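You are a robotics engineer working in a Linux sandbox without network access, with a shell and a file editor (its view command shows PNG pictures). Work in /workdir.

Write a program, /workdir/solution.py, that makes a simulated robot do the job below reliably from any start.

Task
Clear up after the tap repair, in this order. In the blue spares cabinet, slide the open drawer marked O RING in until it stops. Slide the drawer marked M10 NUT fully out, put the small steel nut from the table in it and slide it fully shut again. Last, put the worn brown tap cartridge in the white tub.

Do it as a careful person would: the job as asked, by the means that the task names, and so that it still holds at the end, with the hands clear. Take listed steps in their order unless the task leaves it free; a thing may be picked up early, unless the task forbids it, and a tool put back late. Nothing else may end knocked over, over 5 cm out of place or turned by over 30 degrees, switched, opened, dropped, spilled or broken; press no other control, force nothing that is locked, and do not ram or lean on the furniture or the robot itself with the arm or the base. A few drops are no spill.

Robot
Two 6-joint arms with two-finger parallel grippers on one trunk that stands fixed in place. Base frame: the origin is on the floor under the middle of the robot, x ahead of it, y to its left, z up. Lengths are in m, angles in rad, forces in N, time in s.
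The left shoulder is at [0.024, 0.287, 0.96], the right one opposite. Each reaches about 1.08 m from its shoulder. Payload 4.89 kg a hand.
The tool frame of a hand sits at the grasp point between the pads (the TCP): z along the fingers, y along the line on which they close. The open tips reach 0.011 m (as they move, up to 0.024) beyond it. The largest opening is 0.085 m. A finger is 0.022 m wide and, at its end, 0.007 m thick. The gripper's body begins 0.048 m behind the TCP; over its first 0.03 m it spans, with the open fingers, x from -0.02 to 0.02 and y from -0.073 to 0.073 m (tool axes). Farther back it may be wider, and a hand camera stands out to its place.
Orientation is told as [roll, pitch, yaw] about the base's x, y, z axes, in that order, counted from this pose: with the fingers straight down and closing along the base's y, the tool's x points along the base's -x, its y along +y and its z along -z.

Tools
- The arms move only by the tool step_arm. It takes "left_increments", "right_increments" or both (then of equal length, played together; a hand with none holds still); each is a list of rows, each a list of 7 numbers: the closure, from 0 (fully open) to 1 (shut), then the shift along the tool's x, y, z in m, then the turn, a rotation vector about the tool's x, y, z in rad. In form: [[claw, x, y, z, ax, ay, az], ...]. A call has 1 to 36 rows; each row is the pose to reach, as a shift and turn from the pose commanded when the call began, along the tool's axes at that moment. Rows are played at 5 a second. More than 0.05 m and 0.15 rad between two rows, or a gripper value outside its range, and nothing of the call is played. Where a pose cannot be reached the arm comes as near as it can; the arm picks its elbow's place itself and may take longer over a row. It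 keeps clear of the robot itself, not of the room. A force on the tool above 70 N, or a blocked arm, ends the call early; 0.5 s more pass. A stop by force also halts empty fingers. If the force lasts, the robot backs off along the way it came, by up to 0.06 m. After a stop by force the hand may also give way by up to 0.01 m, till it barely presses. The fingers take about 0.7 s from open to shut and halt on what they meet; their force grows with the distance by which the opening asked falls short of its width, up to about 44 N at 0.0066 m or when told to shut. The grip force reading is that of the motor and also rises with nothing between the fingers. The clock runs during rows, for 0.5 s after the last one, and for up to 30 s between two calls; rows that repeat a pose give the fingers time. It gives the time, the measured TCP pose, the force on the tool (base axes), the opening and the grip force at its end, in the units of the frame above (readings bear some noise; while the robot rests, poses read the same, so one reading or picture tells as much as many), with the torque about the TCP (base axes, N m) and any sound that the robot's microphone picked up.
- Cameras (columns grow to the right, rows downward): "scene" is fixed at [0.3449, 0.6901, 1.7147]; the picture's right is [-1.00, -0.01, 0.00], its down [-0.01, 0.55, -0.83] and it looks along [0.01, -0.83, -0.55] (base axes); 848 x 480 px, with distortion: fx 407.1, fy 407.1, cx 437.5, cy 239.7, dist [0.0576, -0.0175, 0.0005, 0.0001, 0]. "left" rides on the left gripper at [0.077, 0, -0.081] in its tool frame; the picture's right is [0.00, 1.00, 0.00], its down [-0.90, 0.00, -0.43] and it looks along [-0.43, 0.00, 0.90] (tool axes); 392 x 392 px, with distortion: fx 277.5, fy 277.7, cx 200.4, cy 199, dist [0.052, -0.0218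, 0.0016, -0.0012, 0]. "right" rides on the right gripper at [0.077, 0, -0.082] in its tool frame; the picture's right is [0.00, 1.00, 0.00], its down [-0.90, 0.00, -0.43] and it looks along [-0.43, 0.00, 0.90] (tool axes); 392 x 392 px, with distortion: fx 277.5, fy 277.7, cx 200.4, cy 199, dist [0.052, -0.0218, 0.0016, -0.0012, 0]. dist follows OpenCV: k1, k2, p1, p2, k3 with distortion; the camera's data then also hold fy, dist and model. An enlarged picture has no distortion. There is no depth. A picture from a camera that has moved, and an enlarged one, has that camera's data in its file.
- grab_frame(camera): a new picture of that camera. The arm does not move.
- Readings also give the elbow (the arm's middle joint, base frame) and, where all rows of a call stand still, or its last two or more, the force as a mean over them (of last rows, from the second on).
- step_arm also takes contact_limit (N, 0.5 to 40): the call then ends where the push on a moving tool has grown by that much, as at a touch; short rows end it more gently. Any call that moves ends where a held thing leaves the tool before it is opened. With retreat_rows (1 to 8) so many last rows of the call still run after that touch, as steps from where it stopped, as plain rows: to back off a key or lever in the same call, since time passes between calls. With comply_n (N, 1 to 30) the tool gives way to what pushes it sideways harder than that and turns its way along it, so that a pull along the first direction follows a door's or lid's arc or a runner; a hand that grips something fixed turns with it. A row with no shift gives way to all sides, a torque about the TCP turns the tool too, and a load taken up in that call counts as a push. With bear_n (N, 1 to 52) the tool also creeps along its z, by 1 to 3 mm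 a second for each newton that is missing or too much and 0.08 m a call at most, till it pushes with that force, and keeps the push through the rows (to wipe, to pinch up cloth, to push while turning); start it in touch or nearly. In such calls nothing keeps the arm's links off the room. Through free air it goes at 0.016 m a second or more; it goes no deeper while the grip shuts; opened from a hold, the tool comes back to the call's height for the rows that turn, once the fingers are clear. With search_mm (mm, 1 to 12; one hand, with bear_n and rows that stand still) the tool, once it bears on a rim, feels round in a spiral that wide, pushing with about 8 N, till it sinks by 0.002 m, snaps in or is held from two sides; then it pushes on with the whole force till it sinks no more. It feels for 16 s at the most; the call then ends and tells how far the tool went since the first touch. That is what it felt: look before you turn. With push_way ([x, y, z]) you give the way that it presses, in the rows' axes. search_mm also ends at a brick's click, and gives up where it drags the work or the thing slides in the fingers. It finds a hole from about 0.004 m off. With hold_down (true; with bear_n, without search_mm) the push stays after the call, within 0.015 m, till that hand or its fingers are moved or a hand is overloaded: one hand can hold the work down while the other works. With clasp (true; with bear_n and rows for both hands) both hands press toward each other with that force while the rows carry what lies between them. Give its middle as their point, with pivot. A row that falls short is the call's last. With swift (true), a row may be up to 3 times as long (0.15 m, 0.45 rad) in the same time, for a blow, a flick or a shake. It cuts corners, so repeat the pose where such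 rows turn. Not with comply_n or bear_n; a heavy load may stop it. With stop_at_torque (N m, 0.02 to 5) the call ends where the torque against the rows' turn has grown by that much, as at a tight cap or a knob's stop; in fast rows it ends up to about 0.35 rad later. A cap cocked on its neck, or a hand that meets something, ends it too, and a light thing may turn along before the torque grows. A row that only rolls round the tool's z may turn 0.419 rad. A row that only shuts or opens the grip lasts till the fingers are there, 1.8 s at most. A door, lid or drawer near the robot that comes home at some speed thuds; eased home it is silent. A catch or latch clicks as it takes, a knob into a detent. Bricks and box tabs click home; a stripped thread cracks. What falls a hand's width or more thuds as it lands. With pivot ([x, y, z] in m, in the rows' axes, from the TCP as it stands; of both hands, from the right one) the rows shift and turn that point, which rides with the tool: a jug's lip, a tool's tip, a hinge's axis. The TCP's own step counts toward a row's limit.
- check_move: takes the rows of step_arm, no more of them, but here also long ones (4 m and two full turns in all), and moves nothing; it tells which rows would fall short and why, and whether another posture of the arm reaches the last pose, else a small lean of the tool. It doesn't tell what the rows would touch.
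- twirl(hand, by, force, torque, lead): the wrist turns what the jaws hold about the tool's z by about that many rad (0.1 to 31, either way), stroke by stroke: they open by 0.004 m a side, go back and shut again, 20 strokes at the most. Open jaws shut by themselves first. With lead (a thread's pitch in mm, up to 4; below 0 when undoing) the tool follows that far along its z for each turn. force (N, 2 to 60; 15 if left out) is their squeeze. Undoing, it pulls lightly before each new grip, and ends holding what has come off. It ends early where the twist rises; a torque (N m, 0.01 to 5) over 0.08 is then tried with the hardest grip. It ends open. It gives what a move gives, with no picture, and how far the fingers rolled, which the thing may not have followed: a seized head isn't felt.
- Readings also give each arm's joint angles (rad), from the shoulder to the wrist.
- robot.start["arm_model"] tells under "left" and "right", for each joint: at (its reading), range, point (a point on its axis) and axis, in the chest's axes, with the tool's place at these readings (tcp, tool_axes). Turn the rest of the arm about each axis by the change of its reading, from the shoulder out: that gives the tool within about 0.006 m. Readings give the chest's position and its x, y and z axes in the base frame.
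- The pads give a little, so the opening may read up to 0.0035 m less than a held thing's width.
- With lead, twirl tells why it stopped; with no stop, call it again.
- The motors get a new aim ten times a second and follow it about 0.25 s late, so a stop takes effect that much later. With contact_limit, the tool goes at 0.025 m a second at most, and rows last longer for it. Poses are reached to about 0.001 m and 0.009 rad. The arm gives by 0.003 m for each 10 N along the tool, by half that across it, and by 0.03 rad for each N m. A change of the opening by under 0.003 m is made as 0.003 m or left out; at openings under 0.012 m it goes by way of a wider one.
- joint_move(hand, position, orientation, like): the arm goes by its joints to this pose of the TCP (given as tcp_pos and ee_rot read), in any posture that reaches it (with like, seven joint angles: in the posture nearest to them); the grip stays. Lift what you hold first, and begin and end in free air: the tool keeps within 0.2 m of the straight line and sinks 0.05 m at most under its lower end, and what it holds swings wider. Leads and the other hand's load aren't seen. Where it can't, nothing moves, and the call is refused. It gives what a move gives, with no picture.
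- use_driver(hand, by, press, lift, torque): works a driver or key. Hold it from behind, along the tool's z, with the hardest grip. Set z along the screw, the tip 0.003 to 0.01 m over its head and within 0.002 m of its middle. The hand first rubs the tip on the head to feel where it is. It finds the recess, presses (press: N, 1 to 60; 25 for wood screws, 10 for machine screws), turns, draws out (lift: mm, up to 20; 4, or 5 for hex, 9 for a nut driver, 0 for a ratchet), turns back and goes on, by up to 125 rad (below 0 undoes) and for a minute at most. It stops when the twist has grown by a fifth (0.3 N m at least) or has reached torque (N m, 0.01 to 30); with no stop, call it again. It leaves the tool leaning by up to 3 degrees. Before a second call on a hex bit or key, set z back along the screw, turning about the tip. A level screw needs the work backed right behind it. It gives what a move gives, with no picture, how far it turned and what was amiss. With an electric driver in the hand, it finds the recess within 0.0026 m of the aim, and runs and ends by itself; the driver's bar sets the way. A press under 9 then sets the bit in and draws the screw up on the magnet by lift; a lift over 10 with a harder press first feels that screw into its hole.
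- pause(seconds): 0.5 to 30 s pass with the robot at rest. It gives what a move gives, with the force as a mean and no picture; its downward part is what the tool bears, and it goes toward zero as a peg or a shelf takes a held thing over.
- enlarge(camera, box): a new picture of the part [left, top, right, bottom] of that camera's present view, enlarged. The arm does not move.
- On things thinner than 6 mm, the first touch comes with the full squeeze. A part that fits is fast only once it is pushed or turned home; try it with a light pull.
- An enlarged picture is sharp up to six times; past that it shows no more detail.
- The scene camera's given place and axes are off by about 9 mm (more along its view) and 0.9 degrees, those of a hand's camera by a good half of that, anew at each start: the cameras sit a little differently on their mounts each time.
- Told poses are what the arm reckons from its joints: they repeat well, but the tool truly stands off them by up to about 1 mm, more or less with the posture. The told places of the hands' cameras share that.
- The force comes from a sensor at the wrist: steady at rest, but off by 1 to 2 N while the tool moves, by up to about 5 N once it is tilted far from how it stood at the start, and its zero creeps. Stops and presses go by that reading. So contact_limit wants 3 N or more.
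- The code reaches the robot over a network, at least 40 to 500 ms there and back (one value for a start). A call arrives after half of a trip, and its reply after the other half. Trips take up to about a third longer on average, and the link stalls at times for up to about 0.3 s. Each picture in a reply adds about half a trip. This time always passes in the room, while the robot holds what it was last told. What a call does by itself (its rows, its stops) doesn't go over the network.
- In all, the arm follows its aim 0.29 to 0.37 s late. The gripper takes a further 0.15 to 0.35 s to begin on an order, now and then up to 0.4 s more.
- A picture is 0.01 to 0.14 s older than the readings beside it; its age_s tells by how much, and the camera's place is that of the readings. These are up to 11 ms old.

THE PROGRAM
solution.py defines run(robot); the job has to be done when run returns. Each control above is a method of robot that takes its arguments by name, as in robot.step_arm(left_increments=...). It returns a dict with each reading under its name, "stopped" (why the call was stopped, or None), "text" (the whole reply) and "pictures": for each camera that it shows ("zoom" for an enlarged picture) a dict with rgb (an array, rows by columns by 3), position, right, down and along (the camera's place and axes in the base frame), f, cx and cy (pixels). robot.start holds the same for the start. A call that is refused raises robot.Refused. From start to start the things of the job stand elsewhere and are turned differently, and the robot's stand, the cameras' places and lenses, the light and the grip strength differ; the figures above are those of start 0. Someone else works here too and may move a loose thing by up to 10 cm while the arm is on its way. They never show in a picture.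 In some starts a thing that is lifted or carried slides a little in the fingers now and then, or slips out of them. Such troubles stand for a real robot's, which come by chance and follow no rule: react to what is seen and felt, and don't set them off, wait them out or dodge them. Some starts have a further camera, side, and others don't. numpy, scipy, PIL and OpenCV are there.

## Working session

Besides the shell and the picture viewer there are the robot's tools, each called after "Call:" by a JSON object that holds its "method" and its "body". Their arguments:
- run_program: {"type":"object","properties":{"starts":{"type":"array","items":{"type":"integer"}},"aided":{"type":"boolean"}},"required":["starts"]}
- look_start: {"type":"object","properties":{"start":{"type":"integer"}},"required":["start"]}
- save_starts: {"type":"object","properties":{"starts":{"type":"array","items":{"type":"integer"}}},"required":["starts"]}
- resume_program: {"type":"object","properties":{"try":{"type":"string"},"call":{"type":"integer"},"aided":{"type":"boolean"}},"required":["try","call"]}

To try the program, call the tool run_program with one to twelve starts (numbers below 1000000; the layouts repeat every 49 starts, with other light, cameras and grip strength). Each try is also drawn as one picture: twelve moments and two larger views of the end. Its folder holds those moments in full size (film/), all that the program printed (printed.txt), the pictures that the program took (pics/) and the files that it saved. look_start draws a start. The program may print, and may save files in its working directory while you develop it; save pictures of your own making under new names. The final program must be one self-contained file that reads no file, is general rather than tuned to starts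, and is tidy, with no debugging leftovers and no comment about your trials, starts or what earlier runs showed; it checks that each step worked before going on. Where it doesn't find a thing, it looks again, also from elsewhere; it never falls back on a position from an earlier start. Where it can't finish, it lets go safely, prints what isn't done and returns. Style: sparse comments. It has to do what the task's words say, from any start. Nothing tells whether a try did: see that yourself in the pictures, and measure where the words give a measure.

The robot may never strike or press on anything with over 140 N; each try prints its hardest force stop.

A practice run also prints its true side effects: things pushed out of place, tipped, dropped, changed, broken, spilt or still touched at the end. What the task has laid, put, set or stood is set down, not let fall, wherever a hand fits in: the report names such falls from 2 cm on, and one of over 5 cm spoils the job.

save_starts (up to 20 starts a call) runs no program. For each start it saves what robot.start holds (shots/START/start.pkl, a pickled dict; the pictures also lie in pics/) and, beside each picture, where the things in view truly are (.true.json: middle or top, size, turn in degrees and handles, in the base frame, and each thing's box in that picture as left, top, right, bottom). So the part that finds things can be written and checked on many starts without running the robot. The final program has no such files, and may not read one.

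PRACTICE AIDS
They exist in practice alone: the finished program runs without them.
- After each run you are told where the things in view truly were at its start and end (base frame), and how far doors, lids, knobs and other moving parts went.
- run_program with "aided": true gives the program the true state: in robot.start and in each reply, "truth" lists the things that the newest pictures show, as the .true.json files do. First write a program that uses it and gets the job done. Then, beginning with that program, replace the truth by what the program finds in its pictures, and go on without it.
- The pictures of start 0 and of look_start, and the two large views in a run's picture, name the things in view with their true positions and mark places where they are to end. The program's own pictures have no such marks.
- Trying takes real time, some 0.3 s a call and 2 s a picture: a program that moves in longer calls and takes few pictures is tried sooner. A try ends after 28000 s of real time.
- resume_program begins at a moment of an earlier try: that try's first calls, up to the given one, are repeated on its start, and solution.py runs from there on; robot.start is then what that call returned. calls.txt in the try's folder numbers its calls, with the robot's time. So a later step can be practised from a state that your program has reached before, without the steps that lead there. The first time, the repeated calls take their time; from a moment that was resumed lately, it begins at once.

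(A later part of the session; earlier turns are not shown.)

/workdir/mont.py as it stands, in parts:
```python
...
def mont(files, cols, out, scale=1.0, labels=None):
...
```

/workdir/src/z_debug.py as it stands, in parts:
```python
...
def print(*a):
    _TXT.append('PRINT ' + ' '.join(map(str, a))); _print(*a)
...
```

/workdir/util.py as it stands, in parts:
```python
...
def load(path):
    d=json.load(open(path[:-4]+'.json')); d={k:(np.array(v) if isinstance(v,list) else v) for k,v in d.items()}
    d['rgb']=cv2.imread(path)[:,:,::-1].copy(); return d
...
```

```bash
cd /workdir && for s in 307554 449982 46057; do d=runs/024_start$s; echo "== $s"; ls $d; ls $d/pics | grep png | tr '\n' ' '; echo; done; cat runs/024_start46057/calls.txt | cut -c1-150 | tail -60; cat mont.py
```

```text
== 307554
calls.txt
film
film.png
pics
printed.txt
solution.py
000_left.png 000_right.png 000_scene.png 000_side.png 004_left.png 006_left.png 010_left.png 012_left.png 015_left.png 029_left.png 033_left.png 034_zoom.png 051_left.png 055_left.png 056_zoom.png 072_left.png 075_left.png 076_zoom.png 080_left.png 081_zoom.png 104_left.png 116_left.png 119_left.png 120_zoom.png 124_left.png 125_zoom.png 136_left.png 146_left.png 149_left.png 150_zoom.png 
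== 449982
calls.txt
film
film.png
pics
printed.txt
solution.py
000_left.png 000_right.png 000_scene.png 000_side.png 004_left.png 006_left.png 009_left.png 011_left.png 014_left.png 028_left.png 031_left.png 032_zoom.png 037_left.png 039_zoom.png 054_left.png 058_left.png 059_zoom.png 060_zoom.png 061_zoom.png 065_left.png 066_zoom.png 082_left.png 086_left.png 087_zoom.png 110_left.png 122_left.png 125_left.png 126_zoom.png 130_left.png 131_zoom.png 142_left.png 152_left.png 155_left.png 156_zoom.png 
== 46057
calls.txt
film
film.png
pics
printed.txt
solution.py
000_left.png 000_right.png 000_scene.png 000_side.png 003_left.png 006_left.png 009_left.png 011_left.png 013_left.png 027_left.png 030_left.png 031_zoom.png 046_left.png 050_left.png 051_zoom.png 075_left.png 088_left.png 091_left.png 092_zoom.png 096_left.png 097_zoom.png 111_left.png 114_left.png 115_zoom.png 118_left.png 119_zoom.png 131_left.png 141_left.png 144_left.png 145_zoom.png 
62 125.3 s step_arm
63 127.7 s step_arm
64 131.2 s step_arm
65 132.5 s step_arm
66 132.6 s check_move
67 135.2 s step_arm
68 137.1 s step_arm
69 137.1 s grab_frame
70 137.7 s check_move
71 139.5 s step_arm
72 139.6 s grab_frame
73 140.8 s enlarge
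74 141.2 s check_move
75 143.1 s step_arm
76 143.2 s grab_frame
77 144.4 s enlarge
78 144.8 s check_move
79 145.9 s step_arm
80 150.6 s step_arm
81 153.3 s step_arm
82 154.3 s step_arm
83 156.0 s step_arm
84 157.7 s step_arm
85 159.2 s step_arm
86 159.2 s check_move
87 161.3 s step_arm
88 163.0 s step_arm
89 163.0 s grab_frame
90 163.6 s check_move
91 165.3 s step_arm
92 165.3 s grab_frame
93 166.6 s enlarge
94 167.1 s check_move
95 168.8 s step_arm
96 168.8 s grab_frame
97 170.1 s enlarge
98 170.6 s check_move
99 171.9 s step_arm
100 176.6 s step_arm
101 179.3 s step_arm
102 180.4 s step_arm
103 182.1 s step_arm
104 183.7 s step_arm
105 184.8 s check_move
106 187.7 s step_arm
107 187.7 s grab_frame
108 192.2 s step_arm
109 196.3 s step_arm
110 197.8 s step_arm
111 199.3 s step_arm
112 199.3 s check_move
113 201.6 s step_arm
114 203.5 s step_arm
115 203.5 s grab_frame
116 204.1 s check_move
117 205.1 s step_arm
118 205.2 s grab_frame
119 206.5 s enlarge
120 206.8 s check_move
121 208.9 s step_arm
import sys, cv2, numpy as np
def mont(files, cols, out, scale=1.0, labels=None):
    ims=[cv2.imread(f) if isinstance(f,str) else f for f in files]
    ims=[cv2.resize(i,None,fx=scale,fy=scale,interpolation=cv2.INTER_AREA if scale<1 else cv2.INTER_CUBIC) if i is not None else np.zeros((10,10,3),np.uint8) for i in ims]
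    h=max(i.shape[0] for i in ims); w=max(i.shape[1] for i in ims)
    rows=(len(ims)+cols-1)//cols
    M=np.zeros((rows*h,cols*w,3),np.uint8)
    for k,i in enumerate(ims):
        r,c=divmod(k,cols); M[r*h:r*h+i.shape[0],c*w:c*w+i.shape[1]]=i
        if labels: cv2.putText(M,str(labels[k]),(c*w+3,r*h+16),0,0.55,(0,255,255),2)
    cv2.imwrite(out,M)
if __name__=='__main__':
    mont(sys.argv[4:],int(sys.argv[2]),sys.argv[1],float(sys.argv[3]),[f.split('/')[-1][:-4] if 'shots' not in f else f.split('/')[1] for f in sys.argv[4:]])
```

```bash
cd /workdir && python3 - <<'E'
from mont import mont
import json
R='runs/024_start'
fs=[R+'307554/pics/'+n for n in ['055_left.png','072_left.png','075_left.png','080_left.png']]+\
   [R+'449982/pics/'+n for n in ['058_left.png','065_left.png','082_left.png','086_left.png']]+\
   [R+'46057/pics/'+n for n in ['096_left.png','111_left.png','114_left.png','118_left.png']]
lab=[f.split('start')[1].split('/')[0]+' '+f.split('/')[-1][:3] for f in fs]
for f,l in zip(fs,lab): print(l,[round(x,3) for x in json.load(open(f[:-3]+'json'))['position']])
mont(fs,4,'v/b.png',0.9,lab)
E
```

```text
307554 055 [0.235, 0.232, 1.086]
307554 072 [0.193, -0.08, 1.202]
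307554 075 [0.193, 0.08, 1.201]
307554 080 [0.21, 0.299, 1.085]
449982 058 [0.194, 0.08, 1.201]
449982 065 [0.192, 0.24, 1.202]
449982 082 [0.376, 0.075, 1.4]
449982 086 [0.304, 0.169, 1.078]
46057 096 [0.383, 0.076, 1.103]
46057 111 [0.294, -0.08, 1.202]
46057 114 [0.294, 0.08, 1.202]
46057 118 [0.376, 0.038, 1.095]
```

View /workdir/v/b.png

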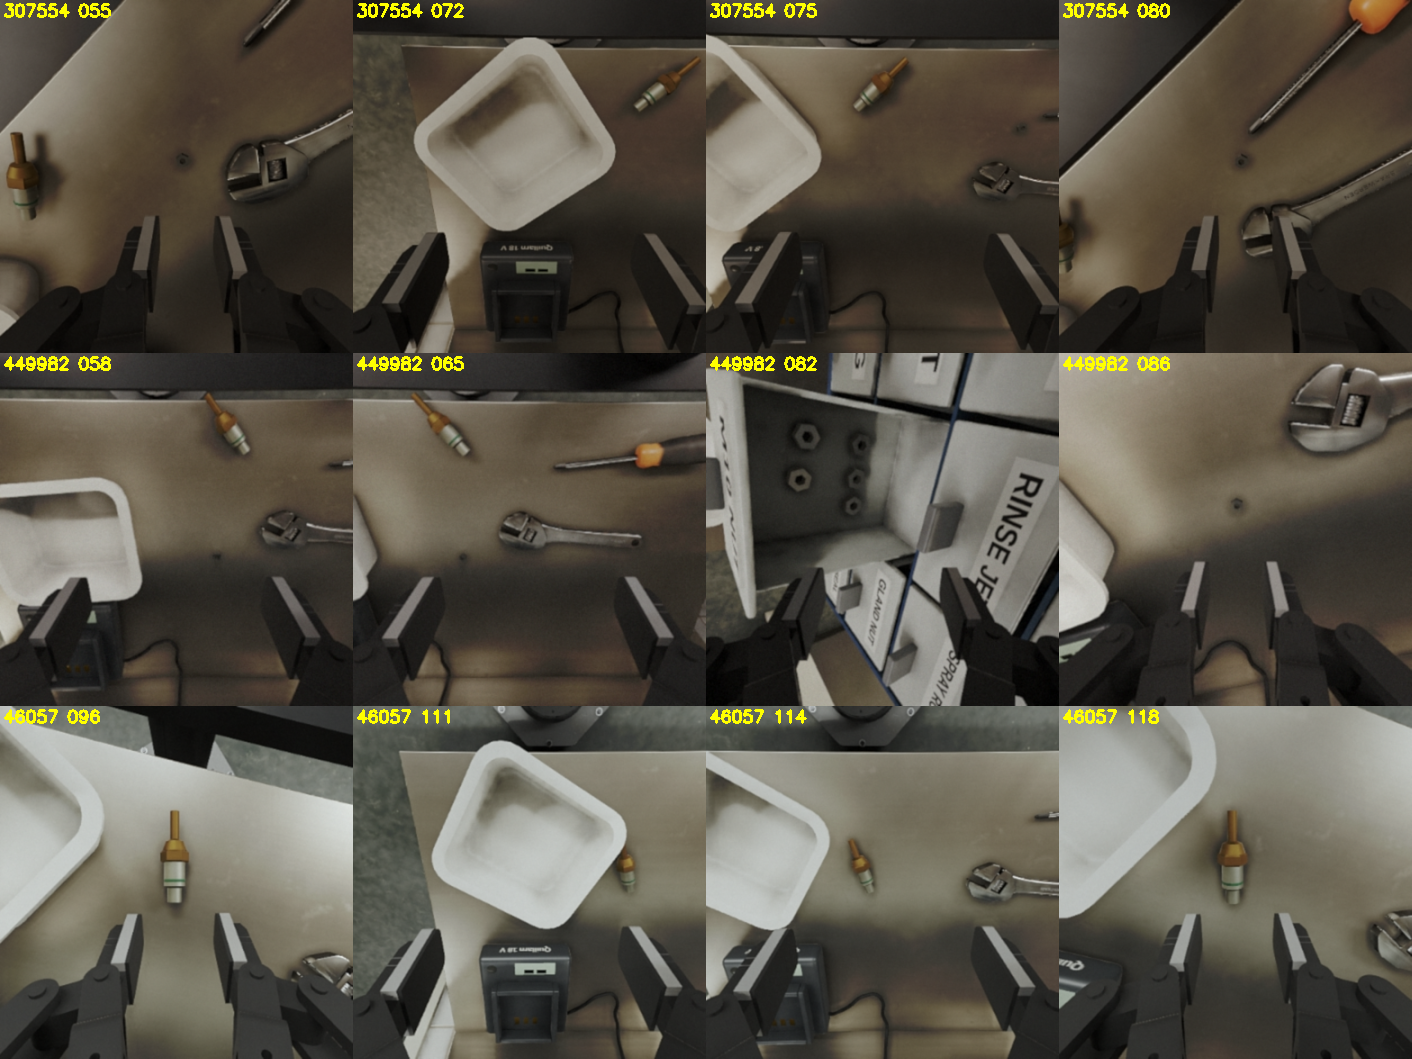

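```bash
cd /workdir && python3 - <<'E'
from mont import mont
import json
R='runs/024_start449982/pics/'
fs=[R+n for n in ['031_left.png','037_left.png','058_left.png','086_left.png']]
lab=[f.split('/')[-1][:3] for f in fs]
for f,l in zip(fs,lab): print(l,[round(x,3) for x in json.load(open(f[:-3]+'json'))['position']])
mont(fs,4,'v/b.png',0.95,lab)
E
cmp solution.py runs/024_start449982/solution.py && echo same
```

```text
031 [0.194, 0.079, 1.202]
037 [0.364, 0.154, 1.085]
058 [0.194, 0.08, 1.201]
086 [0.304, 0.169, 1.078]
same
```

View /workdir/v/b.png

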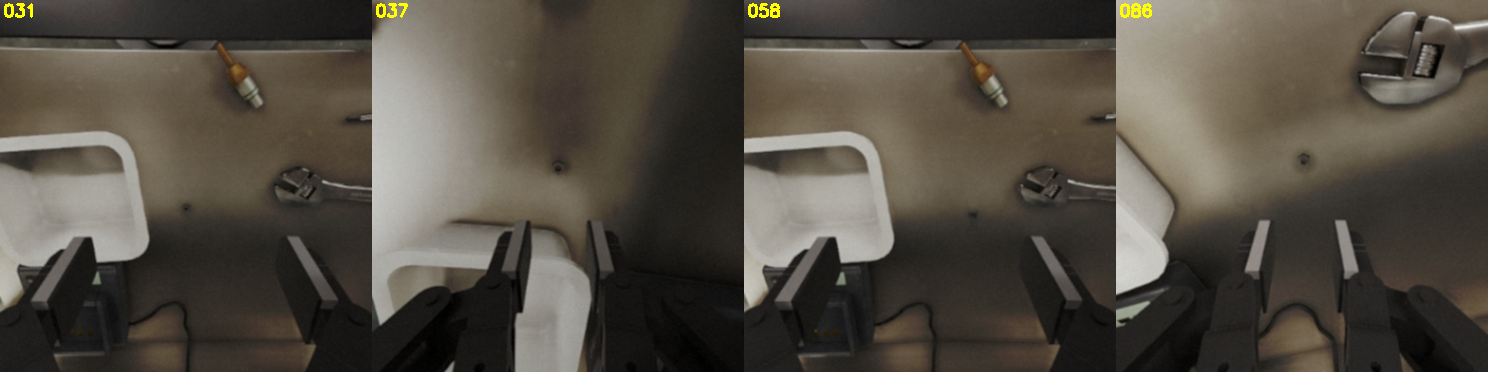

